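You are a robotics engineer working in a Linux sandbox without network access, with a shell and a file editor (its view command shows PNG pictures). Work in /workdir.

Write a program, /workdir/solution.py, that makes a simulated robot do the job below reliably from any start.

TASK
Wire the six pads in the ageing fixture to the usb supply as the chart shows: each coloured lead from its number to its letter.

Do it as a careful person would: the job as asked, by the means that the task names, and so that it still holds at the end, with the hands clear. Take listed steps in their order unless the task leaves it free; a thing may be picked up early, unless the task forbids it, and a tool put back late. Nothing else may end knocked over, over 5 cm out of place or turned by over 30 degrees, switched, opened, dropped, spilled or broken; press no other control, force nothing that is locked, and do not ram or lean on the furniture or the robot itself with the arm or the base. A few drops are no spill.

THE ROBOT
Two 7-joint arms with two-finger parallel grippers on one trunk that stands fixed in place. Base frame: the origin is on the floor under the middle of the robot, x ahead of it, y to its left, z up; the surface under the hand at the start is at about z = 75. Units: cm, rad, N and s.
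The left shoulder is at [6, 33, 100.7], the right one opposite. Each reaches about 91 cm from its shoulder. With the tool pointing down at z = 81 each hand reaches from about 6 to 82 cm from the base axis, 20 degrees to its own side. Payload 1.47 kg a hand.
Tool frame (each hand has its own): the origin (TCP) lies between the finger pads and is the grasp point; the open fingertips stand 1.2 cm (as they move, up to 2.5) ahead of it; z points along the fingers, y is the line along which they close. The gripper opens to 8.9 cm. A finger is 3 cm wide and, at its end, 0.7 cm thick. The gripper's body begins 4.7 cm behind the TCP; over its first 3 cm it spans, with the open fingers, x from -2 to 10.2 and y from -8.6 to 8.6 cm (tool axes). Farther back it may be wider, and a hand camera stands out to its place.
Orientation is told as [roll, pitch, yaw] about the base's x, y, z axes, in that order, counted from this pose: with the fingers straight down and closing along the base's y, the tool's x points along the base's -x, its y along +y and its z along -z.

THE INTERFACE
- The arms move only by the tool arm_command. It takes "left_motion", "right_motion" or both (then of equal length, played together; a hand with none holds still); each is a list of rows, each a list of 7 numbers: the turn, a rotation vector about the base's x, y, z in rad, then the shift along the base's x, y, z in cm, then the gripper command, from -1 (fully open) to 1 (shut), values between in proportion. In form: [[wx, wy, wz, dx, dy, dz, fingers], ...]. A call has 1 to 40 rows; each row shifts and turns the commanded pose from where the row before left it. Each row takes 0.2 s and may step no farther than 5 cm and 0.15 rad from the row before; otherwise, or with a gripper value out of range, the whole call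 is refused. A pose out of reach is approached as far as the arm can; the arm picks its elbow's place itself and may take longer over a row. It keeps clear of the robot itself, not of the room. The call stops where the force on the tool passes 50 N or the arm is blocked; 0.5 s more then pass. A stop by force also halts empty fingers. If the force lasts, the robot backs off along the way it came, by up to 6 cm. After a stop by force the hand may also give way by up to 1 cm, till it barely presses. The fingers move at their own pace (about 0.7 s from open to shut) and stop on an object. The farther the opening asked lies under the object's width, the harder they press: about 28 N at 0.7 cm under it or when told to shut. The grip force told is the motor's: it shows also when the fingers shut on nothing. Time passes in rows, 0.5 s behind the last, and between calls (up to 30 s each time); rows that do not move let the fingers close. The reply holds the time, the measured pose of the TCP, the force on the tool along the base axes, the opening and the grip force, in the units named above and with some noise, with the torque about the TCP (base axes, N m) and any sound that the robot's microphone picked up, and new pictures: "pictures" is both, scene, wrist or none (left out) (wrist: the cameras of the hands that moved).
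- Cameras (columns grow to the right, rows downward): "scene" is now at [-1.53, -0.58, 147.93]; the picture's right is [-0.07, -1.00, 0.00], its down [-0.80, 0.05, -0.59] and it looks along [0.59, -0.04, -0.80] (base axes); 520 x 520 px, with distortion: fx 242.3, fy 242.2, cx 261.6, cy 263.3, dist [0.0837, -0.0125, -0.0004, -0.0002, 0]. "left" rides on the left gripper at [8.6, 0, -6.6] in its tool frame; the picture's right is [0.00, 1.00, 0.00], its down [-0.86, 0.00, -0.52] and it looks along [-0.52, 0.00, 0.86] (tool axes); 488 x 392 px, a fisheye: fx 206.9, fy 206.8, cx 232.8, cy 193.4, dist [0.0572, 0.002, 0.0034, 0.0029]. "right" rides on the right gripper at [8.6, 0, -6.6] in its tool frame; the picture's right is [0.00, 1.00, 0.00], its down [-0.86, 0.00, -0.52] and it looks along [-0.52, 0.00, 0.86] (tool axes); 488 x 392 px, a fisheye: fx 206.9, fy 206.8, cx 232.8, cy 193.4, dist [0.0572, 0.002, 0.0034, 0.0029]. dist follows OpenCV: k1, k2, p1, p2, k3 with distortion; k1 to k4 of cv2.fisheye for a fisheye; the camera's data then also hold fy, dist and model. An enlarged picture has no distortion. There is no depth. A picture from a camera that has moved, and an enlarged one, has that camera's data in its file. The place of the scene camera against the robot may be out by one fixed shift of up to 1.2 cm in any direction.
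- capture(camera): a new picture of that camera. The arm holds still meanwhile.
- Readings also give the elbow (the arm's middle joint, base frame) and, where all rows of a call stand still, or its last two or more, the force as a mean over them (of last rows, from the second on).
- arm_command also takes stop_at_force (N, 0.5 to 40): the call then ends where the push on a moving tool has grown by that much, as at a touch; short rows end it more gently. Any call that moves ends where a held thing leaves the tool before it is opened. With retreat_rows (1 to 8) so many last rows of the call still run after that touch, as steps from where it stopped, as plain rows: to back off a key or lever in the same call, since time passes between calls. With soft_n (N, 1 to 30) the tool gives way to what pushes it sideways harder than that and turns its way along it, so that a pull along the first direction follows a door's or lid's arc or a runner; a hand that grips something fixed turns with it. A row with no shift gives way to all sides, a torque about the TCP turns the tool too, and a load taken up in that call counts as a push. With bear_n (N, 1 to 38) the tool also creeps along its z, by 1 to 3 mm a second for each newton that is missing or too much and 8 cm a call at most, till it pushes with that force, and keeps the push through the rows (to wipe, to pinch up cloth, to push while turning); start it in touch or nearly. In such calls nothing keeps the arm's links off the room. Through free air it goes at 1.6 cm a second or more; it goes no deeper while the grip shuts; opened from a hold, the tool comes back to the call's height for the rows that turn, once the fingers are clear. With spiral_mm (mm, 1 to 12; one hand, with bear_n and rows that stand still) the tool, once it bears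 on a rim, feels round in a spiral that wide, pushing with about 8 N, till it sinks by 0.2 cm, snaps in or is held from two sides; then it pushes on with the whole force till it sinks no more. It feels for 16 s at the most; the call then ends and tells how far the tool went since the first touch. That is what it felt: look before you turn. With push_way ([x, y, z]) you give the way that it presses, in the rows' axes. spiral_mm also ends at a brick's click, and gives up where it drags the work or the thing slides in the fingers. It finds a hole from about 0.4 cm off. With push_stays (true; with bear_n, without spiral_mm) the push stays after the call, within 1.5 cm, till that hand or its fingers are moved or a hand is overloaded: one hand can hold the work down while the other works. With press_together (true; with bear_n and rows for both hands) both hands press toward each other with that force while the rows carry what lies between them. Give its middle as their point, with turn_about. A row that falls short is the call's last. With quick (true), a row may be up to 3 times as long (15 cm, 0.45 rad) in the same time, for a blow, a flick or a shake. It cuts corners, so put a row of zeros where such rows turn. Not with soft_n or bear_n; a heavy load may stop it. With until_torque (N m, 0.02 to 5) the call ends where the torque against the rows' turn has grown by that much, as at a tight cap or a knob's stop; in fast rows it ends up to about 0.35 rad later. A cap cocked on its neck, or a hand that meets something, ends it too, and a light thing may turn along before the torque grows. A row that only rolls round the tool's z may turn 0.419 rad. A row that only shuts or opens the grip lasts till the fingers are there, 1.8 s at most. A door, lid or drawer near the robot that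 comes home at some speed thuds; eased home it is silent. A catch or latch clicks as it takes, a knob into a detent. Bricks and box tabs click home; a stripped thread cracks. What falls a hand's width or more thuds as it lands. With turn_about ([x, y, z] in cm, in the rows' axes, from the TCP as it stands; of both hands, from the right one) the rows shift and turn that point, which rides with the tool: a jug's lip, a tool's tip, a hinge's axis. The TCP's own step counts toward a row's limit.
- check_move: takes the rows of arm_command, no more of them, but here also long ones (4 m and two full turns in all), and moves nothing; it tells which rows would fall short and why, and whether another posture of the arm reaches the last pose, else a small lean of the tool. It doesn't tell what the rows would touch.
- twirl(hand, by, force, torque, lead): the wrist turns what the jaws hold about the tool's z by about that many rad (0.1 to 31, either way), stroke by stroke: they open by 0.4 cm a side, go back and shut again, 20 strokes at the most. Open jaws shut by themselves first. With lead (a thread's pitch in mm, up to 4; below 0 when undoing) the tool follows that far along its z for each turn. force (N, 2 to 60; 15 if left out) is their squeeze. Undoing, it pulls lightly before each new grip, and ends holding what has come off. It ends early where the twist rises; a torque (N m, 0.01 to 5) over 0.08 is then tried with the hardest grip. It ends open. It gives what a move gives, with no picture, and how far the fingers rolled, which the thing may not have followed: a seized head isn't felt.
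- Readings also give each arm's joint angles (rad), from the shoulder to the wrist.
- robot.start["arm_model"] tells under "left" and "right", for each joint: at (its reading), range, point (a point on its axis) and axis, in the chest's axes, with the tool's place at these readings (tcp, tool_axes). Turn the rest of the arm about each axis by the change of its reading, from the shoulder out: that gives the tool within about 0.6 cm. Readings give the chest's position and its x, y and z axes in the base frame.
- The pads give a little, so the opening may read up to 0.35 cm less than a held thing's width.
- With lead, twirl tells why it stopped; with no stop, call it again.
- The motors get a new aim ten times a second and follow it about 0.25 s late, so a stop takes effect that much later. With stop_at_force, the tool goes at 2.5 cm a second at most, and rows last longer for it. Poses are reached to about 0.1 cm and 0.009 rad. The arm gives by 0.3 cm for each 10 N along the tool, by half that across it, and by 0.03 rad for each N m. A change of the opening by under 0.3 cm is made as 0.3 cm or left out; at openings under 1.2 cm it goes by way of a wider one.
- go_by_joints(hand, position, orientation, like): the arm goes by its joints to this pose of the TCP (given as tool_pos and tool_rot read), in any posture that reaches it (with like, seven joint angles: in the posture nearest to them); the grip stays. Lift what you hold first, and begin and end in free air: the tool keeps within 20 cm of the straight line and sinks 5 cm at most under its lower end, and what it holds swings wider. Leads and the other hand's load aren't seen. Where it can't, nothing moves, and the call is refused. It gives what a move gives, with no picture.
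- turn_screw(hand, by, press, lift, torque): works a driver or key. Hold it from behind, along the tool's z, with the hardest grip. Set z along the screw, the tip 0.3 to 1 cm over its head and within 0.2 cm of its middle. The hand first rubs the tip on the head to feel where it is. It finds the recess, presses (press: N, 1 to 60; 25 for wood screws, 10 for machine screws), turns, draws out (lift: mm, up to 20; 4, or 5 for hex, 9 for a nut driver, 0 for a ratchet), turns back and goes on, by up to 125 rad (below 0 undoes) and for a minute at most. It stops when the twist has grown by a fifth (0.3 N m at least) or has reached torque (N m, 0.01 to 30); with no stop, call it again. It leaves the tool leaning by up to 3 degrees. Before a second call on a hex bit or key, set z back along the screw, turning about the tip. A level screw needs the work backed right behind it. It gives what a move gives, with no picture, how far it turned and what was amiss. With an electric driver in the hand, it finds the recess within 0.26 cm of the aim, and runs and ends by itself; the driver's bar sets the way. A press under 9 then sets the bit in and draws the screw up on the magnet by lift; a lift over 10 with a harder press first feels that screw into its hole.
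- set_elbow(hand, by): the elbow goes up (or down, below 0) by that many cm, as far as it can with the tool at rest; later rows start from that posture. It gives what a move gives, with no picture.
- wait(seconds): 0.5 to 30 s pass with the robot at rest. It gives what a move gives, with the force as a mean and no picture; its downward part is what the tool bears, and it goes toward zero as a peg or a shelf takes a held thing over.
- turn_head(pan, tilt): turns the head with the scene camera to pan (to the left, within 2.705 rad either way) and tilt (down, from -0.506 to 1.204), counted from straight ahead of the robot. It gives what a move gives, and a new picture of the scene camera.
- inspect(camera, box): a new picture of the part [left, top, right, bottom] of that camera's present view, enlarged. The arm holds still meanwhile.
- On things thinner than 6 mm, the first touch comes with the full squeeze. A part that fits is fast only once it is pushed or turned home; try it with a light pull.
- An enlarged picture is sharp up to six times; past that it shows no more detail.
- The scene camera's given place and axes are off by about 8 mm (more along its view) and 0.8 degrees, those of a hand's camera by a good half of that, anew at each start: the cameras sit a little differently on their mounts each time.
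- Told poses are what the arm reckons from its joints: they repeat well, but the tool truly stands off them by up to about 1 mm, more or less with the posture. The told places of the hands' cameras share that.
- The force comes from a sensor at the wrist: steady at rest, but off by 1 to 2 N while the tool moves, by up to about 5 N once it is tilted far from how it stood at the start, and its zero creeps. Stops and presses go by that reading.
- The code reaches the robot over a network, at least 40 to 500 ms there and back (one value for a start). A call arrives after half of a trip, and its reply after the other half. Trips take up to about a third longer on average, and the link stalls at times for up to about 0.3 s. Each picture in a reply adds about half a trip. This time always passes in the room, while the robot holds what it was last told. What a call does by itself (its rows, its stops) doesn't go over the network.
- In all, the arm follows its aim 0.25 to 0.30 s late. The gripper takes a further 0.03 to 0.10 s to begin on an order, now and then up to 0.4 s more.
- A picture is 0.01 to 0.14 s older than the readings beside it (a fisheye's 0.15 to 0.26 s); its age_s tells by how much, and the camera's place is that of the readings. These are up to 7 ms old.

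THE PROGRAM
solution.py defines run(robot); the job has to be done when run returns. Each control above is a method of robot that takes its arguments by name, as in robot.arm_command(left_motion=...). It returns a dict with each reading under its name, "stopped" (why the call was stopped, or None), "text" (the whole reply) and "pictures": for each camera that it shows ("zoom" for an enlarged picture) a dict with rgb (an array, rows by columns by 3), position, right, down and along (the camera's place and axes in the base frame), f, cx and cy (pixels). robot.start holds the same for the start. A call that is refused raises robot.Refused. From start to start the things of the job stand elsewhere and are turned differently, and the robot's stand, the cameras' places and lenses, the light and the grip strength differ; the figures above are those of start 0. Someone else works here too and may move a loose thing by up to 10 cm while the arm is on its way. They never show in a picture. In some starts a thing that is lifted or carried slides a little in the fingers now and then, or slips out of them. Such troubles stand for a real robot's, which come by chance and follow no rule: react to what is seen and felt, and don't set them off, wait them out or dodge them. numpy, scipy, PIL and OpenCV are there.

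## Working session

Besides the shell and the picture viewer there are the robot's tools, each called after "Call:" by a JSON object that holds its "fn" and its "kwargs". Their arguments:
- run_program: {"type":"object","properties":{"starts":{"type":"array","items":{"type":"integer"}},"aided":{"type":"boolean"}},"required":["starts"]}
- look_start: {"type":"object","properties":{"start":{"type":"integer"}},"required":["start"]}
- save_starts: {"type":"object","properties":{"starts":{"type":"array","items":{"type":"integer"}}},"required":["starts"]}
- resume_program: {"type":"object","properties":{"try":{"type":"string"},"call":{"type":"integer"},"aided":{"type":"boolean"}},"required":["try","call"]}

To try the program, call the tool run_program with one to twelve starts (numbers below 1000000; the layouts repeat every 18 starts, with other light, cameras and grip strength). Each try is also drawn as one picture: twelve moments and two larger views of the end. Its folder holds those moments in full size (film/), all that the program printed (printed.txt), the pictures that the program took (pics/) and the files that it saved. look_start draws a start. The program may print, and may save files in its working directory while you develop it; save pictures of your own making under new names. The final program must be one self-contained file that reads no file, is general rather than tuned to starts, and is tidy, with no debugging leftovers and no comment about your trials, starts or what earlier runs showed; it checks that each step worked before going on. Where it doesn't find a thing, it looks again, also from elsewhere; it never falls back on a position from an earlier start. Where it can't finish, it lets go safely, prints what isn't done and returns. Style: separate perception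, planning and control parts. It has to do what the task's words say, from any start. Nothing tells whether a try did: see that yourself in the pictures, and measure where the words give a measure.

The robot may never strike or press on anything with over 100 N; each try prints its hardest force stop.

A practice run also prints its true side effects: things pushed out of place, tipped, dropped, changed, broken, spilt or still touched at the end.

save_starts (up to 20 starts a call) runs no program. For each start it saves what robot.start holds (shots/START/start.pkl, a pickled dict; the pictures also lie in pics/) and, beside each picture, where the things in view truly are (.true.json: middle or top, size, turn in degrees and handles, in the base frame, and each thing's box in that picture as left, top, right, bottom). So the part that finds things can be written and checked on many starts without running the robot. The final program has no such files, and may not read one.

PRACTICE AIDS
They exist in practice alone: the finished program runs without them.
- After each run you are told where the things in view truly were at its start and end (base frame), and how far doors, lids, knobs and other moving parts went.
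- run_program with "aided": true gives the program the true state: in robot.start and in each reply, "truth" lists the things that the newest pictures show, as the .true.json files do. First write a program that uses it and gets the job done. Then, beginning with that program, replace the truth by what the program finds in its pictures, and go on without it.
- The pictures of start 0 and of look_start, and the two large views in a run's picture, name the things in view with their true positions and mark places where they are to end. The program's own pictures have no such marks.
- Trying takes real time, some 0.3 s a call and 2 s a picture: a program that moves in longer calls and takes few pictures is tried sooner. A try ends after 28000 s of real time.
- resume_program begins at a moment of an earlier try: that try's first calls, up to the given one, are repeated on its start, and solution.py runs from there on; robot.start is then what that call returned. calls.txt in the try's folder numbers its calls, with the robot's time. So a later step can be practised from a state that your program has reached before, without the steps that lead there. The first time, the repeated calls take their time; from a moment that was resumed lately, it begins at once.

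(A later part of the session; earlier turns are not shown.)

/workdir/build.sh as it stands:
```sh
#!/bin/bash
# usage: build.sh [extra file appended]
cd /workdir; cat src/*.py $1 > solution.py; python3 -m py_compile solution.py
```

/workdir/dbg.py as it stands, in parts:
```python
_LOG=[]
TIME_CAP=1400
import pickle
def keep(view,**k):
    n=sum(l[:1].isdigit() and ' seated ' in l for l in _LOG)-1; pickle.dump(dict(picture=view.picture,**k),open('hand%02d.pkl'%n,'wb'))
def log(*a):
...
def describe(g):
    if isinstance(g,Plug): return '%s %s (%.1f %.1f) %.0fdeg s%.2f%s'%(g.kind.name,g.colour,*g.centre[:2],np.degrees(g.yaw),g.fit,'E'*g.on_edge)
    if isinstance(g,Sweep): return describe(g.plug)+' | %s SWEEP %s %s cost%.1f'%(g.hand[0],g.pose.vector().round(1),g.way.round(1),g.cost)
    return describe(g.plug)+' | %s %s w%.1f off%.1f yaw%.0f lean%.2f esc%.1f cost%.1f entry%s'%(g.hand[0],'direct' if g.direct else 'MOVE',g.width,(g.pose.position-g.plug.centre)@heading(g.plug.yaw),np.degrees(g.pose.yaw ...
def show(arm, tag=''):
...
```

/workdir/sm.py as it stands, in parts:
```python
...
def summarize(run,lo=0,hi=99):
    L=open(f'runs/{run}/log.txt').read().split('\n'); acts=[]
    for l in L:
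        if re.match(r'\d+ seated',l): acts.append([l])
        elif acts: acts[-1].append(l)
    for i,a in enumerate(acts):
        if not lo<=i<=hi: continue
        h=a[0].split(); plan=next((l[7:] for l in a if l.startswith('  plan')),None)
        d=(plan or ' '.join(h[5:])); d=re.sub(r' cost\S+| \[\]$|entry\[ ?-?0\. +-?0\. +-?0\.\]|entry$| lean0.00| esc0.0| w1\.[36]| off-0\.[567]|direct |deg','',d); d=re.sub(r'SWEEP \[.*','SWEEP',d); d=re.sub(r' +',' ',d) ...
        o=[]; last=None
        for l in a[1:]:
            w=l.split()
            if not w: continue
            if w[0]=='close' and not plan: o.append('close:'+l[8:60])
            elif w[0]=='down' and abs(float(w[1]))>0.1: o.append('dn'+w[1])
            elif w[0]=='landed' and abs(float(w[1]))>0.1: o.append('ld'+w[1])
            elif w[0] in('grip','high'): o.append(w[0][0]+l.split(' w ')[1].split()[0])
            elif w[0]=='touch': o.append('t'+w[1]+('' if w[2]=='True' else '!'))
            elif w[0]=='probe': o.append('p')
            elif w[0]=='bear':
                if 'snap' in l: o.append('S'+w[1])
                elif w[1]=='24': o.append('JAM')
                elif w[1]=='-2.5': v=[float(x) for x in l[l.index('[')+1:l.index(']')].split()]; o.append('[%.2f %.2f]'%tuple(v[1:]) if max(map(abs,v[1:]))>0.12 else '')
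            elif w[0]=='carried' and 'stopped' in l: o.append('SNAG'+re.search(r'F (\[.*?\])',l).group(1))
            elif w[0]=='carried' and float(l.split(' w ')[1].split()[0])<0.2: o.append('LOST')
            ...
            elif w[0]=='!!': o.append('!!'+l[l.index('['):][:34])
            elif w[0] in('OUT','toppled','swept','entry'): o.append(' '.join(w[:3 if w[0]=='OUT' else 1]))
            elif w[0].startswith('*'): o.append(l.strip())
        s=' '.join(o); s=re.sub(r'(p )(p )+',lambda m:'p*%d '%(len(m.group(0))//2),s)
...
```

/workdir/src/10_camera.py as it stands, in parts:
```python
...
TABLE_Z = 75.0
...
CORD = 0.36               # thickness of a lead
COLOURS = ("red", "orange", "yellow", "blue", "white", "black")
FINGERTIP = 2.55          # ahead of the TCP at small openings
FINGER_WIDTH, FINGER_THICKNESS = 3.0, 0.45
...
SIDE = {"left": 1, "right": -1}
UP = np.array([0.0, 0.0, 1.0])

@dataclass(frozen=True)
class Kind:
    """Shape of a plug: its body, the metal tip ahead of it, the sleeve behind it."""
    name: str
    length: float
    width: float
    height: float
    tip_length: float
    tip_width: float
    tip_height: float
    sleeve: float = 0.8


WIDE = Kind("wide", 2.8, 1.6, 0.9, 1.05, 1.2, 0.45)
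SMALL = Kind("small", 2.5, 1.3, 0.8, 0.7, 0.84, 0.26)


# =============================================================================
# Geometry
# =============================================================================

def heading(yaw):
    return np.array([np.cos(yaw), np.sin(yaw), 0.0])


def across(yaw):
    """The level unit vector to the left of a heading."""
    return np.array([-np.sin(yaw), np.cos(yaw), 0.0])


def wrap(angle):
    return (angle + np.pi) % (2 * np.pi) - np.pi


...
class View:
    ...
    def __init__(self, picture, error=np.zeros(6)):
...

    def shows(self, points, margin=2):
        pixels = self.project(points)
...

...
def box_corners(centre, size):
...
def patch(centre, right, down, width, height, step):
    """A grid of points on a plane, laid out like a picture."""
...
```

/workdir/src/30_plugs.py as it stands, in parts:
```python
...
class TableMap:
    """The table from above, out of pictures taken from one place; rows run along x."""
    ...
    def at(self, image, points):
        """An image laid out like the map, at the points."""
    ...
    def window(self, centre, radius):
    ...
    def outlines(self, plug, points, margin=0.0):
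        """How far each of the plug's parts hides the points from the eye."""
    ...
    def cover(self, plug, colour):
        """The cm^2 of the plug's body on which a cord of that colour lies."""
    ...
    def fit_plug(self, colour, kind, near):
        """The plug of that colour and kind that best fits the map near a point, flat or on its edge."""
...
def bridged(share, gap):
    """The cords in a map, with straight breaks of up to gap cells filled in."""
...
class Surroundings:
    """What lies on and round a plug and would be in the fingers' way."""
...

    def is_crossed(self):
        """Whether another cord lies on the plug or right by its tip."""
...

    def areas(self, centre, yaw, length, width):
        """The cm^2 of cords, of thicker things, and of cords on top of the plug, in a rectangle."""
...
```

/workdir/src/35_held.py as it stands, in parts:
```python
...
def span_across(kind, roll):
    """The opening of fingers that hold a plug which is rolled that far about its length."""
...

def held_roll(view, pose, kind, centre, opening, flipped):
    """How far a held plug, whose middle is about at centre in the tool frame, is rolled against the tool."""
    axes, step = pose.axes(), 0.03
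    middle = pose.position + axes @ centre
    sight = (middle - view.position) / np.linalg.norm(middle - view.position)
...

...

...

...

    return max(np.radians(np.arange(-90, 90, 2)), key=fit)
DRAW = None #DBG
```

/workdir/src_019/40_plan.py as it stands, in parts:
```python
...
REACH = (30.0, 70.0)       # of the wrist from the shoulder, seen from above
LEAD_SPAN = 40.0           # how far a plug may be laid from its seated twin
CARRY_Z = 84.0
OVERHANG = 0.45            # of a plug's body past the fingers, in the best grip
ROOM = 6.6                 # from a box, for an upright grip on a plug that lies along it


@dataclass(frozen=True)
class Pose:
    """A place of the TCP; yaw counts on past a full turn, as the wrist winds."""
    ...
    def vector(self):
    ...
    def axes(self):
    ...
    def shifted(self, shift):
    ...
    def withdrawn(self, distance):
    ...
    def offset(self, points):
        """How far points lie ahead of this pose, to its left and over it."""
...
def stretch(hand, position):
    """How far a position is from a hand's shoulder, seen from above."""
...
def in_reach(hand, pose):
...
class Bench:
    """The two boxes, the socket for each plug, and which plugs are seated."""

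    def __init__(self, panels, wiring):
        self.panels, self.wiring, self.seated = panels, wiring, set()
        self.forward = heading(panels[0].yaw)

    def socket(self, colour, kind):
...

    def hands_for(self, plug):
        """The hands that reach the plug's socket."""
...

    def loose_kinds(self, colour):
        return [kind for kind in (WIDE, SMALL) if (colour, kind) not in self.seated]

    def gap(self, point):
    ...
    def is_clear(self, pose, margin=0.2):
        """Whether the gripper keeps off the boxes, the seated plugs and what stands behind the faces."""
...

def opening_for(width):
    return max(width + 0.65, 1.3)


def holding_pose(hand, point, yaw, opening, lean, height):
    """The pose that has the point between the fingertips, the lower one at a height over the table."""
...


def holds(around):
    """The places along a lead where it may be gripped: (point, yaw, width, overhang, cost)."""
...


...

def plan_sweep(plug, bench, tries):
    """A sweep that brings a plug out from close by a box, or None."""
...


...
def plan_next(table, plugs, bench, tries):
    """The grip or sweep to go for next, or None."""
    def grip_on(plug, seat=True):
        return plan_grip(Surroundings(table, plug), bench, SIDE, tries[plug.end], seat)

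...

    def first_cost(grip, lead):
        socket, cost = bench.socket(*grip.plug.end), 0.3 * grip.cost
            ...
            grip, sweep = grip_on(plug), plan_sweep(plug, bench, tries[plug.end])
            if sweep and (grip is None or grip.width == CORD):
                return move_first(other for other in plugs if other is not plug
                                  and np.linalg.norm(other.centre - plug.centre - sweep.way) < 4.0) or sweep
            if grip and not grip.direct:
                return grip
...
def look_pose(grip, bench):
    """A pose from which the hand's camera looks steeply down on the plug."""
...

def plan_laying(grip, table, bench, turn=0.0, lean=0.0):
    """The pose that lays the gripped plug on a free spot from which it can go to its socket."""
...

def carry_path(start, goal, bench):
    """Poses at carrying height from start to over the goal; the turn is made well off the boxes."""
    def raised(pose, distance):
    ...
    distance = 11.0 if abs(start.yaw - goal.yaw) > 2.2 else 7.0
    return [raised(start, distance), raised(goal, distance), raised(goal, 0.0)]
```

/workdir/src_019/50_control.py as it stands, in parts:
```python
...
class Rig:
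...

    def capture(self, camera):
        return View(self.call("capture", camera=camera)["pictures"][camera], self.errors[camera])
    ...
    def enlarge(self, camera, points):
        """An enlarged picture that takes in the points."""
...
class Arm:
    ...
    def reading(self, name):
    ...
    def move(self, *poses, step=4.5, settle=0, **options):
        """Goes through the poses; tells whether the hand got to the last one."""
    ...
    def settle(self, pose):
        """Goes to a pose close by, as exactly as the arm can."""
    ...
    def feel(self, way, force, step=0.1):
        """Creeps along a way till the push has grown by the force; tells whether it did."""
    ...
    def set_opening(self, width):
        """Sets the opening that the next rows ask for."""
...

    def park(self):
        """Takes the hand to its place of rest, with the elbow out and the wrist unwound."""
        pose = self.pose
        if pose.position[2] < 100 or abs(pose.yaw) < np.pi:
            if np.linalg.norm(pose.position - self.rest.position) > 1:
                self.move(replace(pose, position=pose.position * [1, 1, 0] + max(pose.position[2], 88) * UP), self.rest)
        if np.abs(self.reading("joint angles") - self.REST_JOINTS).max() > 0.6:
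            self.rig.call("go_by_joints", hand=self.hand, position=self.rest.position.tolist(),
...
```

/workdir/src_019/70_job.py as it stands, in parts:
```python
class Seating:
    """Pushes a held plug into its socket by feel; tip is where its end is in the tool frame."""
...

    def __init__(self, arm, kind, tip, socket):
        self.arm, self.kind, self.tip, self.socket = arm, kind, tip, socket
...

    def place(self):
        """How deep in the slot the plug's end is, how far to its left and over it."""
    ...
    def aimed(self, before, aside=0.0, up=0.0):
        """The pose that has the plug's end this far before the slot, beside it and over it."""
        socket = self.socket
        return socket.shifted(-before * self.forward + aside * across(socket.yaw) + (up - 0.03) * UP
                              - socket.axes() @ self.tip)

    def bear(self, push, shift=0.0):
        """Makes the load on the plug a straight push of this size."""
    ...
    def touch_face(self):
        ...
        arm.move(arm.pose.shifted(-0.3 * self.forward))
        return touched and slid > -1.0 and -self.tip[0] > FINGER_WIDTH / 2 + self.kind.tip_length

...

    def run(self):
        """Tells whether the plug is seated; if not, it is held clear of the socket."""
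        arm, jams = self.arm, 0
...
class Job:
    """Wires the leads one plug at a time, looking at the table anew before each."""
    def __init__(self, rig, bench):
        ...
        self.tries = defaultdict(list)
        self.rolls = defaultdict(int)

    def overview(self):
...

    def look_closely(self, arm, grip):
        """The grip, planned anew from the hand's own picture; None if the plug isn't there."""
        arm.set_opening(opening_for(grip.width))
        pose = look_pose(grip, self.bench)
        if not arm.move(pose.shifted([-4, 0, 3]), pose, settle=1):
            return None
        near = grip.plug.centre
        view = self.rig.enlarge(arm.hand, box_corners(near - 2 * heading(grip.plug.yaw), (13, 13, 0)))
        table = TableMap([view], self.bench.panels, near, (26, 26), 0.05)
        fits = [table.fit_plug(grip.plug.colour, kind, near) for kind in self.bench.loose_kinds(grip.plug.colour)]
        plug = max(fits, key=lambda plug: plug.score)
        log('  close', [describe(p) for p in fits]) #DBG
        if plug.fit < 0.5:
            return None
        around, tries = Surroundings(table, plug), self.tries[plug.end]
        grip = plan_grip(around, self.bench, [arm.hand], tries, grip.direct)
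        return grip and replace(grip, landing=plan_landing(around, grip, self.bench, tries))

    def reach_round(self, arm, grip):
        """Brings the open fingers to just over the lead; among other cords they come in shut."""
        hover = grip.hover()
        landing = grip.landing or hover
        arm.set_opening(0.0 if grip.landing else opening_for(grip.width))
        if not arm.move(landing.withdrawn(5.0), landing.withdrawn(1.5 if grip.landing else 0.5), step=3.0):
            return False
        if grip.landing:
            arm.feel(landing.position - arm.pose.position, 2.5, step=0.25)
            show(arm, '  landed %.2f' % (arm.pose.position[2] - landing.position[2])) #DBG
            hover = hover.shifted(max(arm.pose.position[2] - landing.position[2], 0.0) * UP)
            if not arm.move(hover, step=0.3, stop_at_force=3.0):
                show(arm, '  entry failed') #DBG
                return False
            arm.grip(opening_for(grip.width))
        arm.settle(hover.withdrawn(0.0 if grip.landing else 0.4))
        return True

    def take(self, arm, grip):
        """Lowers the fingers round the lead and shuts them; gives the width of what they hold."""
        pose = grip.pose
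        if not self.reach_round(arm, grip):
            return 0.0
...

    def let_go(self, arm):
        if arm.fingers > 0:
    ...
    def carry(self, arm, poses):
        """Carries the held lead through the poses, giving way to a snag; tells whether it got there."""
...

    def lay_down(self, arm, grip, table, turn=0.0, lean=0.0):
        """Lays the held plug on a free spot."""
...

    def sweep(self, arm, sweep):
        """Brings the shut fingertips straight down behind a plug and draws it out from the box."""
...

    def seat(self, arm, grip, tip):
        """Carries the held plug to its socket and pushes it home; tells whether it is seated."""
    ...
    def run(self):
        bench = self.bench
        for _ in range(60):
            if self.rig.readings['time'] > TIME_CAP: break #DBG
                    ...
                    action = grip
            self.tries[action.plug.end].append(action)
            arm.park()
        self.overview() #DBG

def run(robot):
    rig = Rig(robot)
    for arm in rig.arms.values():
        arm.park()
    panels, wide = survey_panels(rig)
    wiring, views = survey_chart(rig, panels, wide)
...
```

View /workdir/view/a.png

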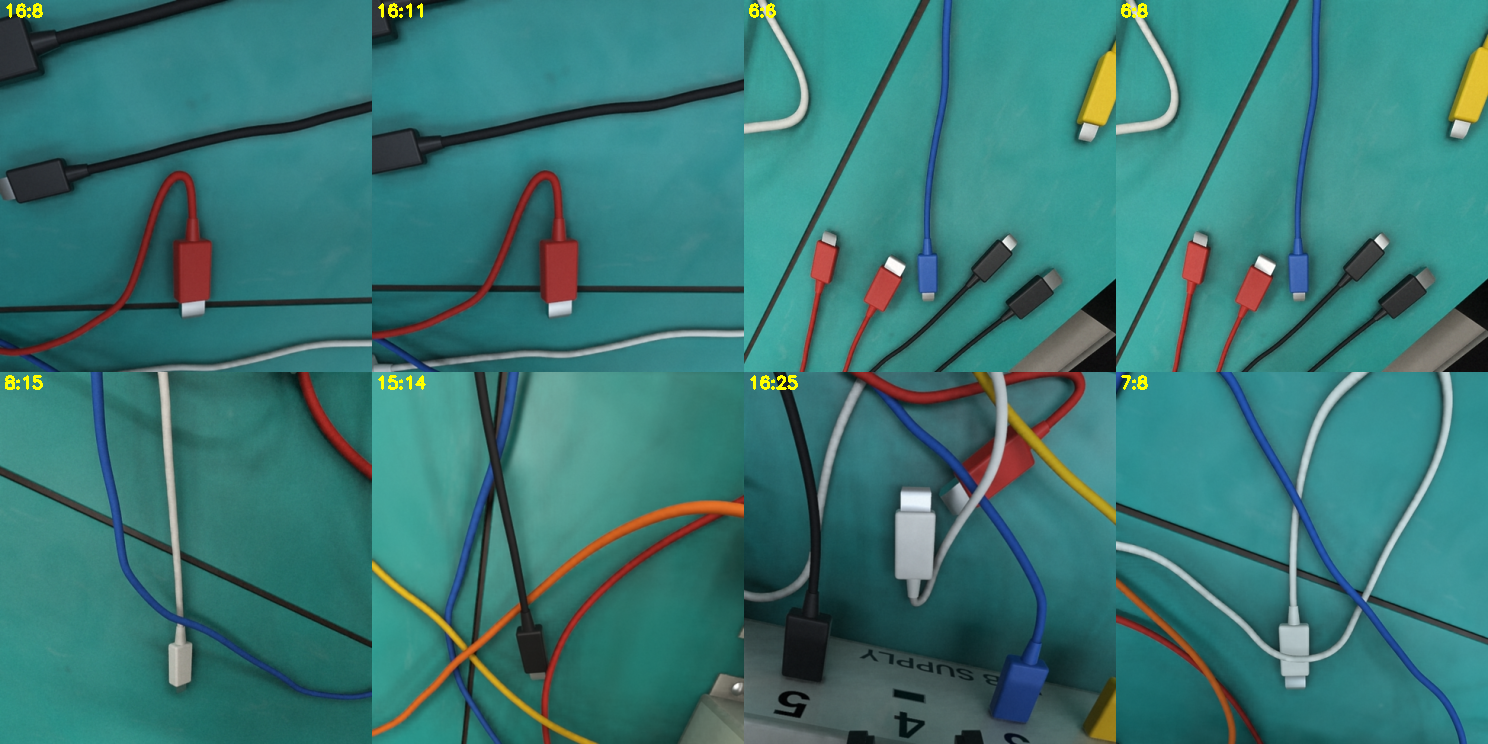

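```bash
cd /workdir && python3 - <<'EOF'
p='/workdir/src/40_plan.py'
s=open(p).read()
def rep(a,b,n=1):
    global s
    assert s.count(a)>=1,a
    s=s.replace(a,b)
def between(a,b,new):
    global s
    i=s.index(a); j=s.index(b,i); s=s[:i]+new+s[j:]
rep('''OVERHANG = 0.45            # of a plug's body past the fingers, in the best grip
''','''OVERHANG = 0.6             # of a plug's body past the fingers, in the best grip
BITE = 0.7                 # of a plug's body in the fingers that pass it to the other hand
''')
rep('''for an upright grip on a plug that lies along it
''','''for an upright grip on a plug that lies along it
SEAT, PASS, MOVE = "seat", "pass", "move"       # what a plug is taken for
OTHER = {"left": "right", "right": "left"}
''')
between('@dataclass\nclass Grip:','@dataclass\nclass Sweep:','''@dataclass
class Grip:
    """A way to take hold of a lead.

    The fingers come down at entry from the pose and slide to it, which pushes
    other cords off the plug; the escape draws the plug out from under them.
    """
    plug: Plug
    hand: str
    pose: Pose
    on_cord: bool
    opening: float
    entry: np.ndarray
    escape: np.ndarray
    purpose: str
    cost: float
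    landing: Pose = None

    def hover(self):
        """The pose from which the fingers go down, with their tips just over the lead."""
        return self.pose.shifted(self.entry).withdrawn(0.6 if self.on_cord else self.plug.height)


@dataclass
class Held:
    """A plug between the fingers: its middle in the tool frame, and its roll against the tool."""
    plug: Plug
    centre: np.ndarray
    flipped: bool
    roll: float = 0.0


''')
rep('''"""The two boxes, the socket for each plug, and which plugs are seated."""''','''"""The two boxes, the socket for each plug, and which plugs are seated or lie on their edge."""''')
rep('''        self.panels, self.wiring, self.seated = panels, wiring, set()
''','''        self.panels, self.wiring, self.seated, self.rolled = panels, wiring, set(), set()
''')
between('    def hands_for(self, plug):','    def loose_kinds','''    def purpose(self, plug):
        """A plug on its edge has to be passed from hand to hand to be held by its sides."""
        return PASS if plug.end in self.rolled else SEAT

    def hands_for(self, plug):
        """The hands that can start a plug on the way to its socket."""
        place = self.socket(*plug.end).position - 1.5 * self.forward
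        nearest = min(SIDE, key=lambda hand: stretch(hand, place))
        return [OTHER[hand] if self.purpose(plug) == PASS else hand
                for hand in SIDE if hand == nearest or stretch(hand, place) < REACH[1]]

''')
between('def opening_for(width):','def holding_pose','')
between('def holds(around):','def plan_sweep','''def footing(around, point, yaw, opening):
    """How badly fingers of this opening would be hindered in coming down round a point."""
    return np.dot([1.0, 12.0, 4.0], around.areas(point, yaw, FINGER_WIDTH + 0.5, opening + 1.65))


def repeats(pose, earlier):
    """How many of the earlier poses were at about this place."""
    return sum(np.linalg.norm(other.position - pose.position) < 0.8 for other in earlier if other)


def body_grips(around, bench, hands, purpose):
    """The grips on a plug's body; those that don't serve the purpose can still move it."""
    plug, kind, ahead = around.plug, around.plug.kind, heading(around.plug.yaw)
    narrow, roomy = kind.width + 0.65, kind.width + 1.2
    for overhang in (OVERHANG, 0.9, 1.15, 1.5, 1.85, -0.1, -0.7, -1.3, -1.9, BITE - FINGER_WIDTH):
        point = plug.centre + (kind.length / 2 - overhang - FINGER_WIDTH / 2) * ahead + 0.1 * UP
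        slides = (0.0, 1.0, -1.0, 2.0, -2.0, 3.0, 4.0, 5.0)[:8 if overhang > 0 else 1]
        hindrances = [footing(around, point + slide * ahead, plug.yaw, narrow) for slide in slides]
        free = footing(around, point, plug.yaw, roomy) < 0.1
        for hand, flip in product(hands, (0.0, np.pi)):
            poses = (holding_pose(hand, point, plug.yaw + flip, narrow, lean, 0.15 * (lean == 0))
                     for lean in (0.0, 0.09, -0.09, 0.17, -0.17))
            pose = next((pose for pose in poses if bench.is_clear(pose)), None)
            if pose is None or not in_reach(hand, pose):
                continue
            serves = hand in bench.hands_for(plug) and {
                SEAT: not flip and OVERHANG <= overhang <= kind.length - 1.3,
                PASS: flip and not pose.roll and overhang == BITE - FINGER_WIDTH, MOVE: False}[purpose]
            cost = (0.0 if serves and purpose == PASS else abs(overhang - OVERHANG)) + 5 * (not serves)
            cost += 0.5 * bool(flip) + 4 * abs(pose.roll) + 0.3 * hindrances[0]
            escape = -2.5 * np.sign(overhang) * around.is_crossed() * ahead
            for slide, hindrance in zip(slides, hindrances):
                yield Grip(plug, hand, pose, False, roomy if free and not (pose.roll or slide) else narrow,
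                           slide * ahead, escape, purpose if serves else MOVE, cost + hindrance + 0.15 * abs(slide))


def cord_grips(around, bench, hands):
    """The grips on a plug's cord by which the plug can be dragged off."""
    plug, opening = around.plug, CORD + 1.1
    for (front, _), (point, _), (back, _) in zip(around.cord[1::2], around.cord[3::2], around.cord[5::2]):
        yaw, away = np.arctan2(*(front - back)[1::-1]), (point - plug.centre) * [1, 1, 0]
        cost = 9 + 0.2 * np.linalg.norm(away) + 3 * footing(around, point, yaw, opening)
        for hand, flip in product(hands, (0.0, np.pi)):
            pose = holding_pose(hand, point, yaw + flip, opening, 0.0, 0.0)
            escapes = [6.0 * way for way in (away / np.linalg.norm(away), -bench.forward)
                       if in_reach(hand, pose.shifted(6.0 * way)) and bench.is_clear(pose.shifted(6.0 * way))]
            if escapes and in_reach(hand, pose):
                yield Grip(plug, hand, pose, True, opening, np.zeros(3), escapes[0], MOVE, cost)


def plan_grip(around, bench, hands, tries, purpose):
    """The best grip on a plug, or None; what has failed where the plug now lies counts against."""
    failed = [earlier for earlier in tries if isinstance(earlier, Grip)
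              and np.linalg.norm(earlier.plug.centre - around.plug.centre) < 1.0]
    grips = [*body_grips(around, bench, hands, purpose), *cord_grips(around, bench, hands)]
    for grip in grips:
        alike = [earlier.hover() for earlier in failed if earlier.on_cord == grip.on_cord]
        grip.cost += 0.1 * abs(grip.pose.yaw) + 1.5 * len(alike) + 2 * repeats(grip.hover(), alike)
    for grip in sorted(grips, key=lambda grip: grip.cost):
        if bench.is_clear(grip.pose.shifted(grip.entry)):
            freed = grip.pose.shifted(grip.escape + 0.3 * UP)
            return grip if in_reach(grip.hand, freed) and bench.is_clear(freed) else replace(grip, escape=np.zeros(3))
    return None


def plan_landing(around, grip, bench, tries):
    """Where the fingers come down shut, if other cords lie so near that open ones might take them in."""
    def clutter(pose, width):
        tips = pose.withdrawn(-FINGERTIP).position + 0.2 * heading(pose.yaw)
        return around.areas(tips, pose.yaw, FINGER_WIDTH + 0.8, width)[0]

    hover, options = grip.hover(), []
    if clutter(hover, grip.opening + 1.75) < 0.15:
        return None
    for radius, turn in ((0.0, 0.0), *product((1.0, 2.0, 3.0, 4.0), np.radians(np.arange(0, 360, 30)))):
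        pose = hover.shifted(radius * heading(hover.yaw + turn))
        if not radius or in_reach(grip.hand, pose) and bench.is_clear(pose):
            used = repeats(pose, [earlier.landing for earlier in tries if isinstance(earlier, Grip)])
            options.append((clutter(pose, 1.7) + 0.12 * radius + 0.5 * used, pose))
    return min(options, key=lambda option: option[0])[1]


def plan_handover(hand, held, bench):
    """The pose in which a hand offers a plug that it has by the front, and the other hand's pose and hold."""
    plug, side, yaw = held.plug, SIDE[hand], bench.panels[0].yaw
    place = (bench.socket(plug.colour, WIDE).position + bench.socket(plug.colour, SMALL).position) / 2
    place = np.array([place[0] - 18.0, np.clip(place[1], -8.0, 8.0), TABLE_Z + 15.0])
    between_hands = np.clip((side * held.roll - 0.95) % np.pi + 0.95, np.pi / 2, 3.5)
    offer, take = (Pose(place, yaw + turn, 0.0, side * between_hands / 2) for turn in (side * np.pi, 0.0))
    taken = Held(plug, np.array([plug.kind.length / 2 - BITE - 0.4 - FINGER_WIDTH / 2, 0.0, 2.0]), False)
    return offer.shifted(-offer.axes() @ held.centre), take.shifted(-take.axes() @ taken.centre), taken


''')
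between('    def grip_on(plug, seat=True):','    def first_cost','''    def grip_on(plug, purpose=None):
        return plan_grip(Surroundings(table, plug), bench, SIDE, tries[plug.end], purpose or bench.purpose(plug))

    def move_first(in_the_way):
        """A grip that moves one of these plugs aside, or None."""
        grips = (grip_on(plug, MOVE) for plug in in_the_way if len(tries[plug.end]) < 3)
        return next((grip for grip in grips if grip), None)

''')
rep('grip is None or grip.width == CORD','grip is None or grip.on_cord')
rep('if grip and not grip.direct:','if grip and grip.purpose == MOVE:')
between('def plan_laying','def carry_path','''def plan_laying(hand, pose, held, table, bench):
    """The pose that lays a held plug on a free spot from which it can go to its socket, or None."""
    plug, yaw, options = held.plug, pose.yaw + np.pi * held.flipped, []
    here = (pose.position + pose.axes() @ held.centre) * [1, 1, 0] + plug.centre[2] * UP
    target, twin = bench.socket(*plug.end), (plug.colour, SMALL if plug.kind is WIDE else WIDE)
    clutter = cv2.GaussianBlur(np.float32(1 - table.shares["mat"]), (0, 0), 0.6 / table.step)
    footprint = patch(-1.2 * heading(yaw), heading(yaw), across(yaw), 9.0, 5.0, 0.5)
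    others = sum(table.shares[colour] for colour in COLOURS if colour not in (plug.colour, "black"))
    inside = ndimage.distance_transform_edt(np.pad(table.table, 1))[1:-1, 1:-1] * table.step
    for spot in patch(here, heading(0.0), across(0.0), 61, 61, 1.0).reshape(-1, 3):
        shift = spot - here
        if (np.linalg.norm(spot - plug.centre) < 5 or table.at(inside, spot[None])[0] < 7 or bench.gap(spot) < ROOM + 3.5
                or twin in bench.seated and np.linalg.norm(spot - bench.socket(*twin).position) > LEAD_SPAN):
            continue
        crossed = table.at(others, np.linspace(here, spot, 60)).mean() / CORD
        cost = (30 * table.at(clutter, spot + footprint).mean() + (0.15 + 0.6 * crossed) * np.linalg.norm(shift)
                + 0.1 * max(-shift @ heading(yaw), 0) + 0.03 * np.linalg.norm(spot - target.position))
        options.append((cost, spot))
    for _, spot in sorted(options, key=lambda option: option[0]):
        goal = holding_pose(hand, spot + held.centre[0] * heading(pose.yaw), pose.yaw, 0.0, 0.0, 0.0)
        if (abs(goal.yaw - pose.yaw) < 1 and in_reach(hand, goal) and bench.is_clear(goal, 1.0)
                and any(all(stretch(fetcher, spot + [0, y, 0]) < REACH[1] for y in (-4, 4))
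                        for fetcher in bench.hands_for(plug))):
            return goal
    return None


''')
rep('''    return [raised(start, distance), raised(goal, distance), raised(goal, 0.0)]''','''    return [raised(start, distance), replace(raised(goal, distance), roll=goal.roll),
            replace(raised(goal, 0.0), roll=goal.roll)]''')
open(p,'w').write(s)

p='/workdir/src/35_held.py'
s=open(p).read()
between('def held_roll','    axes, step','''def held_roll(view, pose, held, opening):
    """How far a held plug is rolled about its length against the tool."""
    kind, flipped = held.plug.kind, held.flipped
''')
rep('axes @ centre','axes @ held.centre')
rep('''    return max(np.radians(np.arange(-90, 90, 2)), key=fit)''','''    sizes = np.radians(np.arange(0, 53, 2) if opening > kind.width else np.arange(52, 91, 2))
    return max((*sizes, *-sizes), key=fit)''')
open(p,'w').write(s)

p='/workdir/src/70_job.py'
s=open(p).read()
between('    def __init__(self, arm, kind, tip, socket):','    def place(self):','''    def __init__(self, arm, held, socket):
        self.arm, self.kind, self.socket = arm, held.plug.kind, socket
        self.tip = held.centre - [self.kind.length / 2 + self.kind.tip_length, 0, 0]
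        self.level = replace(socket, roll=held.roll)
        self.forward = heading(socket.yaw)
        self.rest = arm.force

''')
between('        socket = self.socket\n','    def bear(','''        return self.level.shifted(-before * self.forward + aside * across(self.socket.yaw) + (up - 0.03) * UP
                                  - self.level.axes() @ self.tip)

''')
rep('-self.tip[0] > FINGER_WIDTH / 2 + self.kind.tip_length','-self.tip[0] > FINGER_WIDTH / 2 + self.kind.tip_length - 0.05')
rep('''        self.rolls = defaultdict(int)
''','')
between('    def look_closely','    def let_go','''    def look_closely(self, arm, grip):
        """The grip, planned anew from the hand's own picture; None if the plug isn't there."""
        arm.set_opening(grip.opening)
        pose = look_pose(grip, self.bench)
        if not arm.move(pose.shifted([-4, 0, 3]), pose, settle=1):
            return None
        near = grip.plug.centre
        view = self.rig.enlarge(arm.hand, box_corners(near - 2 * heading(grip.plug.yaw), (13, 13, 0)))
        table = TableMap([view], self.bench.panels, near, (26, 26), 0.05)
        fits = [table.fit_plug(grip.plug.colour, kind, near) for kind in self.bench.loose_kinds(grip.plug.colour)]
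        plug = max(fits, key=lambda plug: plug.score)
        log('  close', [describe(p) for p in fits]) #DBG
        if plug.fit < 0.5:
            return None
        around, tries = Surroundings(table, plug), self.tries[plug.end]
        purpose = MOVE if grip.purpose == MOVE else self.bench.purpose(plug)
        grip = plan_grip(around, self.bench, [arm.hand], tries, purpose)
        return grip and replace(grip, landing=plan_landing(around, grip, self.bench, tries))

    def reach_round(self, arm, grip):
        """Brings the open fingers to just over the lead; among other cords they come in shut."""
        hover = grip.hover()
        landing = grip.landing or hover
        arm.set_opening(0.0 if grip.landing else grip.opening)
        if not arm.move(landing.withdrawn(5.0), landing.withdrawn(1.5 if grip.landing else 0.5), step=3.0):
            return False
        if grip.landing:
            arm.feel(landing.position - arm.pose.position, 2.5, step=0.25)
            show(arm, '  landed %.2f' % (arm.pose.position[2] - landing.position[2])) #DBG
            hover = hover.shifted(max(arm.pose.position[2] - landing.position[2], 0.0) * UP)
            if not arm.move(hover, step=0.3, stop_at_force=3.0):
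                show(arm, '  entry failed') #DBG
                return False
            arm.grip(grip.opening)
        arm.settle(hover.withdrawn(0.0 if grip.landing else 0.4))
        return True

    def take(self, arm, grip):
        """Lowers the fingers round the lead and shuts them; gives the width of what they hold."""
        if not self.reach_round(arm, grip):
            return 0.0
        onto_table = grip.on_cord or grip.pose.roll != 0
        pose = grip.pose.withdrawn(-0.15 * onto_table)
        if grip.entry.any():
            arm.feel(pose.position + grip.entry - arm.pose.position, 2.5, step=0.2)
            show(arm, '  entered %.2f' % (arm.pose.position[2] - grip.pose.position[2])) #DBG
            rise = max(arm.pose.position[2] - grip.pose.position[2], 0.0) + 0.1 * onto_table
            if not arm.move(grip.pose.shifted(rise * UP), step=0.25, stop_at_force=4.0):
                show(arm, '  slide failed') #DBG
                return 0.0
        arm.feel(pose.position - arm.pose.position, 2.5, step=0.2)
        show(arm, '  down %.2f' % (arm.pose.position[2] - grip.pose.position[2])) #DBG
        arm.grip(0.0)
        show(arm, '  grip') #DBG
        if arm.opening > grip.plug.kind.width + 0.14 and not onto_table:
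            arm.grip(arm.opening + 0.7)
            arm.settle(arm.pose.withdrawn(0.25))
            arm.grip(0.0)
            show(arm, '  high') #DBG
        if arm.opening < 0.6 and not grip.on_cord: arm.rig.enlarge(arm.hand, box_corners(grip.plug.centre, (7, 7, 0))) #DBG
        return arm.opening

''')
between('    def lay_down','    def sweep(','''    def lay_down(self, arm, held, table):
        """Lays the held plug on a free spot, or failing that on the table below."""
        goal = plan_laying(arm.hand, arm.pose, held, table, self.bench)
        if goal is None or not self.carry(arm, carry_path(arm.pose, goal, self.bench)):
            here = carry_path(arm.pose, arm.pose, self.bench)[0]
            goal = replace(here, position=here.position * [1, 1, 0] + (TABLE_Z + FINGERTIP) * UP)
        if arm.opening > 0.5:
            arm.move(goal.shifted(1.2 * UP), step=0.5, stop_at_force=3.0)
            arm.feel((goal.position[2] - arm.pose.position[2]) * UP, 2.5, step=0.2)
        show(arm, '  laid') #DBG

''')
between('    def seat(self','    def run(self):\n        bench','''    def examine(self, arm, held):
        """The hold, with the plug's roll; the opening tells it where the plug is held square."""
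        kind, pose = held.plug.kind, arm.pose
        if abs(arm.opening - kind.width) < 0.055:
            return replace(held, roll=0.0)
        if arm.opening < kind.height + 0.08:
            return replace(held, roll=np.pi / 2)
        view = self.rig.enlarge(arm.hand, pose.position + box_corners(held.centre, (7, 4, 3)) @ pose.axes().T)
        roll = held_roll(view, pose, held, arm.opening) #DBG
        log('  *roll%d' % round(np.degrees(roll))) #DBG
        keep(view, hand=arm.hand, pose=pose.vector(), held=held.centre, flipped=held.flipped, colour=held.plug.colour, kind=kind.name, error=self.rig.errors[arm.hand], width=arm.opening) #DBG
        return replace(held, roll=held_roll(view, pose, held, arm.opening))

    def hand_over(self, giver, held):
        """Passes a plug to the other hand in the air; gives that hand's hold, or None."""
        taker = self.rig.arms[OTHER[giver.hand]]
        offer, take, taken = plan_handover(giver.hand, held, self.bench)
        upright = replace(offer, roll=0.0)
        if not self.carry(giver, carry_path(giver.pose, upright, self.bench)[:2] + [upright, offer]):
            return None
        giver.settle(offer)
        taker.set_opening(3.6)
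        if taker.move(take.withdrawn(15.0), take.withdrawn(5.0)) and taker.move(take, step=0.3, stop_at_force=3.0):
            taker.settle(take)
            taker.grip(0.0)
        show(taker, '  *passed') #DBG
        passed = held.plug.kind.is_gripped(taker.opening)
        leaving, staying = (giver, taker) if passed else (taker, giver)
        leaving.grip(3.0)
        leaving.move(leaving.pose.withdrawn(12.0), step=1.5)
        leaving.park()
        self.carry(staying, [replace(staying.pose, roll=0.0)])
        return taken if passed else None

    def seat(self, arm, held):
        """Carries the held plug to its socket and pushes it home; tells whether it is seated."""
        plug, bench = held.plug, self.bench
        seating = Seating(arm, held, bench.socket(*plug.end))
        if abs(held.roll) > 0.2 and not bench.is_clear(seating.aimed(-plug.kind.tip_length), 0.01):
            bench.rolled.add(plug.end)
            return False
        if not (self.carry(arm, carry_path(arm.pose, seating.aimed(1.2), bench)) and seating.run()):
            return False
        bench.seated.add(plug.end)
        panel = bench.panels[plug.kind is SMALL]
        panel.centre = panel.centre + 0.6 * (held.roll == 0) * seating.place()[1] * across(panel.yaw)
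        return True

    def lift(self, arm, grip):
        """Lifts a gripped plug; gives the hold, and whether that is sure enough to go on with."""
        plug, taken = grip.plug, arm.pose
        freed = taken.withdrawn(0.3).shifted(grip.escape + 0.15 * np.linalg.norm(grip.escape) * UP)
        lifted = self.carry(arm, [freed, freed.withdrawn(CARRY_Z - freed.position[2])])
        held = Held(plug, (plug.centre - taken.position) @ taken.axes() * [1, 0, 1],
                    np.cos(taken.yaw - plug.yaw) < 0)
        if lifted:
            held = self.examine(arm, held)
            standing = span_across(plug.kind, taken.roll - held.roll + np.pi / 2)
            held.centre[2] -= (standing - plug.kind.height) / 2
        return held, lifted and taken.position[2] < grip.pose.position[2] + 0.45

    def deliver(self, arm, grip, table):
        """Takes a gripped plug to its socket, or else to where that will be easier."""
        held, sure = self.lift(arm, grip)
        if sure and grip.purpose == PASS:
            taken = self.hand_over(arm, held)
            sure = taken is not None
            if sure:
                arm = self.rig.arms[OTHER[arm.hand]]
                held = self.examine(arm, taken)
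        if not (sure and grip.purpose != MOVE and self.seat(arm, held)) and arm.opening > 0.5:
            self.lay_down(arm, held, table)
        return arm

    def handle(self, arm, grip, table):
        """Takes hold of a lead and does with it what the grip is for."""
        plug, width = grip.plug, self.take(arm, grip)
        if grip.on_cord:
            if abs(width - CORD) < 0.16:
                dragged = arm.pose.shifted(grip.escape)
                self.carry(arm, [arm.pose.withdrawn(0.5), dragged.withdrawn(1.0), dragged.withdrawn(0.1)])
        elif plug.kind.is_gripped(width):
            if width < plug.kind.width - 0.14:
                self.bench.rolled.add(plug.end)
            elif width < plug.kind.width + 0.14:
                self.bench.rolled.discard(plug.end)
            if grip.purpose in (MOVE, self.bench.purpose(plug)):
                arm = self.deliver(arm, grip, table)
        self.let_go(arm)

''')
rep('''            self.tries[action.plug.end].append(action)
            arm.park()
''','''            self.tries[action.plug.end].append(action)
            self.rig.park()
''')
rep('''    for arm in rig.arms.values():
        arm.park()
    panels''','''    rig.park()
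    panels''')
rep('for _ in range(60):','for _ in range(90):')
open(p,'w').write(s)

p='/workdir/src/50_control.py'
s=open(p).read()
rep('''    def capture(self, camera):''','''    def park(self):
        for arm in self.arms.values():
            arm.park()

    def capture(self, camera):''')
between('        pose = self.pose\n        if pose.position[2] < 100','        if np.abs(self.reading("joint angles") - self.REST','''        pose = self.pose
        if np.linalg.norm(pose.position - self.rest.position) > 1 and (pose.position[2] < 100 or abs(pose.yaw) < np.pi):
            self.move(replace(pose, position=pose.position * [1, 1, 0] + max(pose.position[2], 88) * UP), self.rest)
''')
open(p,'w').write(s)

p='/workdir/src/10_camera.py'
s=open(p).read()
rep('''    sleeve: float = 0.8
''','''    sleeve: float = 0.8

    def is_gripped(self, opening):
        """Whether fingers at this opening may hold the body, and nothing else, at any roll."""
        return self.height - 0.14 < opening < np.hypot(self.width, self.height) + 0.08
''')
open(p,'w').write(s)

p='/workdir/dbg.py'
s=open(p).read()
between("    return describe(g.plug)+' | %s %s w","def show",'''    return describe(g.plug)+' | %s %s%s off%.1f in%.0f yaw%.0f lean%.2f esc%.1f cost%.1f entry%s'%(g.hand[0],'direct' if g.purpose==SEAT else g.purpose.upper(),' CORD'*g.on_cord,(g.pose.position-g.plug.centre)@heading(g.plug.yaw),g.entry@heading(g.plug.yaw),np.degrees(g.pose.yaw),g.pose.roll,np.linalg.norm(g.escape),g.cost,'' if g.landing is None else g.hover().offset(g.landing.position)[:2].round(1))
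''')
between("def keep","def log",'''_KEPT=[]
def keep(view,**k):
    n=sum(l[:1].isdigit() and ' seated ' in l for l in _LOG)-1; _KEPT.append(n); pickle.dump(dict(picture=view.picture,**k),open('hand%02d_%d.pkl'%(n,_KEPT.count(n)),'wb'))
''')
rep('TIME_CAP=1400','TIME_CAP=1700')
open(p,'w').write(s)

p='/workdir/sm.py'
s=open(p).read()
rep(r"| w1\.[36]| off-0\.[567]|",r"| w1\.[36]| off-0\.[789]| in-?0|")
rep("elif w[0]=='landed'","elif w[0]=='entered' and abs(float(w[1]))>0.1: o.append('en'+w[1])\n            elif w[0]=='*passed': o.append('PASSED'+l.split(' w ')[1].split()[0])\n            elif w[0]=='landed'")
rep("'swept','entry')","'swept','entry','slide')")
open(p,'w').write(s)
EOF
cat t7.py; ./build.sh dbg.py
```

```text
from dev import *
import sys,time
exec(open('dbg.py').read())
for i in map(int,sys.argv[1:]):
    vs=[View(pic(z)) for z in sorted(glob.glob(f'survey/{i}/*zoom.png'))]
    ps=find_panels(vs[0]); mid=(ps[0].centre+ps[1].centre)/2
    m=TableMap(vs,ps,mid-[16,0,0],(40,90),0.08)
    wiring={(c,k):j for k,o in ((WIDE,'red yellow blue white black orange'),(SMALL,'yellow red white blue orange black')) for j,c in enumerate(o.split())}
    b=Bench(ps,wiring); t=time.time()
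    plugs=[p for c in COLOURS for p in m.plugs(c,(WIDE,SMALL))]
    out=['%d(%d)'%(len(plugs),sum(p.on_edge for p in plugs))]; tries=defaultdict(list)
    for n in range(20):
        if not plugs: break
        g=plan_next(m,plugs,b,tries)
        if n==0: dt=time.time()-t
        if g is None: out.append('NONE'); break
        out.append('%s%s:%s%s%s'%(g.plug.kind.name[0],g.plug.colour[:3],g.hand[0],'S' if isinstance(g,Sweep) else ('' if g.direct else 'M')+('c' if g.width==CORD else ''),'' if not g.pose.roll or isinstance(g,Sweep) else '*'))
        plugs=[p for p in plugs if p is not g.plug]
        if isinstance(g,Sweep): new=g.plug.centre+b.forward*(b.gap(g.plug.centre)-7)
        elif g.direct: b.seated.add(g.plug.end); new=None
        else:
            q=plan_laying(g,m,b); new=q.position*[1,1,0]+[0,0,75.4]+0.6*heading(g.plug.yaw); out[-1]+='(%.0f,%.0f)'%tuple((new-g.plug.centre)[:2])
        # erase the plug and its leg from the map
        w=m.window(g.plug.centre,3.5); c=g.plug.colour
        if new is None and not b.loose_kinds(c): w=np.s_[:,:]
        k=cv2.dilate(np.uint8(m.shares[c][w]>0.3),np.ones((5,5),np.uint8))>0
        for name in m.shares: m.shares[name][w][k]=name=='mat'
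        if new is not None: plugs.append(replace(g.plug,centre=new))
    print(i,'%.1fs'%dt,' '.join(out))
```

```bash
cd /workdir && cat > ed.py <<'EOF'
class F:
    def __init__(s,p): s.p='/workdir/'+p; s.s=open(s.p).read()
    def rep(s,a,b):
        assert s.s.count(a)>=1,a
        s.s=s.s.replace(a,b); s.w(); return s
    def between(s,a,b,new):
        i=s.s.index(a); j=s.s.index(b,i) if b else len(s.s); s.s=s.s[:i]+new+s.s[j:]; s.w(); return s
    def w(s): open(s.p,'w').write(s.s)
EOF
python3 - <<'EOF'
from ed import F
f=F('src/30_plugs.py')
f.between('    def is_crossed(self):','    def areas(','''    def crossings(self):
        """Whether a cord lies on the plug's body, and whether one lies on or right by its tip."""
        plug, kind = self.plug, self.plug.kind
        end = plug.centre + (kind.length / 2 + kind.tip_length / 2) * heading(plug.yaw)
        return (self.areas(plug.centre, plug.yaw, kind.length, kind.width)[2] > 0.1,
                self.areas(end, plug.yaw, kind.tip_length, kind.width + 1.5)[0] > 0.25)

''')
f=F('src/40_plan.py')
f.rep('''    narrow, roomy = kind.width + 0.65, kind.width + 1.2
''','''    narrow, roomy = kind.width + 0.65, kind.width + 1.2
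    on_body, on_tip = around.crossings()
''')
f.rep('''            escape = -2.5 * np.sign(overhang) * around.is_crossed() * ahead
            for slide, hindrance in zip(slides, hindrances):
''','''            for slide, hindrance in zip(slides, hindrances):
                escape = -2.5 * np.sign(overhang) * (on_tip or on_body and slide <= 0) * ahead
''')
f.rep('''    landing: Pose = None
''','''    landing: Pose = None
    only_to_move: bool = False
''')
f.rep('''return next((grip for grip in grips if grip), None)''','''return next((replace(grip, only_to_move=True) for grip in grips if grip), None)''')
f.rep('''            if grip and grip.purpose == MOVE:
                return grip''','''            if grip and grip.purpose == MOVE:
                return replace(grip, only_to_move=True)''')
F('src/70_job.py').rep('MOVE if grip.purpose == MOVE else','MOVE if grip.only_to_move else')
f=F('t7.py')
f.rep("('' if g.direct else 'M')+('c' if g.width==CORD else '')","('' if g.purpose==SEAT else 'M')+('c' if g.on_cord else '')+('%+.0f'%(g.entry@heading(g.plug.yaw)) if g.entry.any() else '')")
f.rep("elif g.direct:","elif g.purpose==SEAT:")
f.rep("q=plan_laying(g,m,b)","q=plan_laying(g.hand,g.pose,Held(g.plug,(g.plug.centre-g.pose.position)@g.pose.axes(),np.cos(g.pose.yaw-g.plug.yaw)<0),m,b)")
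EOF
cat dbg.py > exp31.py; cat >> exp31.py <<'EOF'

TIME_CAP=800
FAKES=[-0.5,0.5,-0.35,-0.7,-0.2,-0.5,0.5,-0.5]
_ho=plan_handover
def plan_handover(hand,held,bench):
    f=FAKES.pop(0); log('  *fake%.2f expect%d'%(f,round(np.degrees(SIDE[hand]*min(f,0.36)))))
    return _ho(hand,replace(held,roll=f*SIDE[hand]),bench)
_look=Job.look_closely
_pn=plan_next
DONE=set()
def plan_next(table,plugs,bench,tries):
    if len(DONE)<2:
        plug=max((p for p in plugs if p.end not in DONE),key=lambda p:bench.gap(p.centre)); DONE.add(plug.end)
        return replace(min(cord_grips(Surroundings(table,plug),bench,SIDE),key=lambda g:g.cost),only_to_move=True,cost=-1)
    plugs=[p for p in plugs if bench.gap(p.centre)>9 and not tries[p.end][1:]]
    for p in plugs:
        bench.rolled.add(p.end)
        g=plan_grip(Surroundings(table,p),bench,SIDE,[],PASS)
        if g and g.purpose==PASS and FAKES: return g
_pg=plan_grip
def look(self,arm,grip):
    global body_grips
    b=body_grips
    if grip.cost==-1: body_grips=lambda *a:[]
    g=_look(self,arm,grip); body_grips=b
    return g
Job.look_closely=look
class Keep(set):
    def discard(self,x): pass
_bi=Bench.__init__
def bi(self,*a): _bi(self,*a); self.rolled=Keep()
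Bench.__init__=bi
EOF
./build.sh exp31.py; (for i in 1 3 9 11 12 14 17; do python3 t7.py $i & done; wait) 2>&1 | tail -20
```

```text
12 25.3s 12(0) wwhi:rM(-3,5) swhi:rS sblu:lM*(-6,-5) sred:r wred:l sblu:l wblu:l syel:l wyel:l sora:l wora:l swhi:r-1* wwhi:r wbla:r sbla:r
9 26.0s 12(2) wwhi:rM(-3,-8) swhi:lS swhi:r wwhi:r sblu:r* wblu:l sora:r wora:l wbla:r sbla:r wred:l sred:r syel:l wyel:l
17 29.5s 12(1) wwhi:rM(-5,0) swhi:rS sblu:lM*(-6,7) swhi:r wwhi:r wblu:l sblu:r sora:r wora:l wbla:r sbla:r sred:r wred:l syel:l wyel:l
3 30.3s 12(0) wwhi:rM*(-4,-8) swhi:rS swhi:r-1 wwhi:r sblu:r* wblu:l wbla:r sbla:r sred:r wred:l syel:l wyel:l sora:r wora:l
1 27.4s 12(1) wblu:rM(-5,1) sblu:rS swhi:r* wwhi:r+1 sblu:r wblu:l sred:r wred:l sora:r wora:r wbla:r sbla:r syel:r wyel:l
11 31.8s 12(0) swhi:r* wwhi:r sblu:r wblu:l sred:r wred:l sora:r wora:l wbla:r sbla:r syel:l wyel:l
14 38.4s 12(0) wwhi:rM(-4,-3) swhi:rS syel:r wyel:l sora:r wora:l sblu:r* wblu:r swhi:r wwhi:r wred:l sred:r wbla:r sbla:r
```

```bash
cd /workdir && nproc && python3 - <<'EOF'
from ed import F
f=F('src/30_plugs.py')
f.between('        self.cover = np.zeros_like(self.clutter)','        self.clutter += self.cover','''        self.cover = np.zeros_like(self.clutter)
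        where = table.window(plug.centre, 5.0)
        hidden = bridged(table.shares[plug.colour][where] * self.clutter[where], 4.0 / table.step)
        others = sum(table.shares[name][where] for name in COLOURS if name != plug.colour)
        self.cover[where] = table.outlines(plug, table.points[where], -0.2)[0] * np.maximum(others, hidden)
''')
EOF
./build.sh exp31.py; python3 -m cProfile -s cumtime t7.py 11 | head -30 | cut -c1-150
```

```text
2
11 8.4s 12(0) swhi:r* wwhi:r sblu:r wblu:l sred:r wred:l sora:r wora:l wbla:r sbla:r syel:l wyel:l
         2400712 function calls (2382924 primitive calls) in 12.278 seconds

   Ordered by: cumulative time

   ncalls  tottime  percall  cumtime  percall filename:lineno(function)
    537/1    0.011    0.000   12.318   12.318 {built-in method builtins.exec}
        1    0.019    0.019   12.318   12.318 t7.py:1(<module>)
        6    0.010    0.002    7.871    1.312 solution_all:562(plugs)
       46    0.002    0.000    7.776    0.169 solution_all:522(fit_plug)
       62    0.127    0.002    7.774    0.125 solution_all:530(fit_shape)
    12100    0.054    0.000    5.799    0.000 {built-in method builtins.sum}
     8928    0.007    0.000    5.525    0.001 solution_all:543(<genexpr>)
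     6696    5.517    0.001    5.517    0.001 {matchTemplate}
       12    0.001    0.000    2.968    0.247 solution_all:1010(plan_next)
       22    0.004    0.000    2.700    0.123 solution_all:1012(grip_on)
     5621    1.349    0.000    2.206    0.000 solution_all:493(outlines)
       22    0.012    0.001    2.093    0.095 solution_all:934(plan_grip)
       72    0.005    0.000    2.047    0.028 __init__.py:1(<module>)
     3974    0.039    0.000    1.159    0.000 solution_all:893(body_grips)
     2360    0.114    0.000    0.969    0.000 solution_all:850(is_clear)
       62    0.003    0.000    0.815    0.013 _minimize.py:54(minimize)
       62    0.040    0.001    0.808    0.013 _optimize.py:700(_minimize_neldermead)
    649/1    0.005    0.000    0.807    0.807 <frozen importlib._bootstrap>:1349(_find_and_load)
    647/1    0.006    0.000    0.807    0.807 <frozen importlib._bootstrap>:1304(_find_and_load_unlocked)
    620/1    0.003    0.000    0.806    0.806 <frozen importlib._bootstrap>:911(_load_unlocked)
    507/1    0.002    0.000    0.806    0.806 <frozen importlib._bootstrap_external>:1017(exec_module)
   1529/3    0.003    0.000    0.806    0.269 <frozen importlib._bootstrap>:480(_call_with_frames_removed)
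        1    0.001    0.001    0.806    0.806 dev.py:1(<module>)
     2995    0.008    0.000    0.733    0.000 _optimize.py:555(function_wrapper)
```

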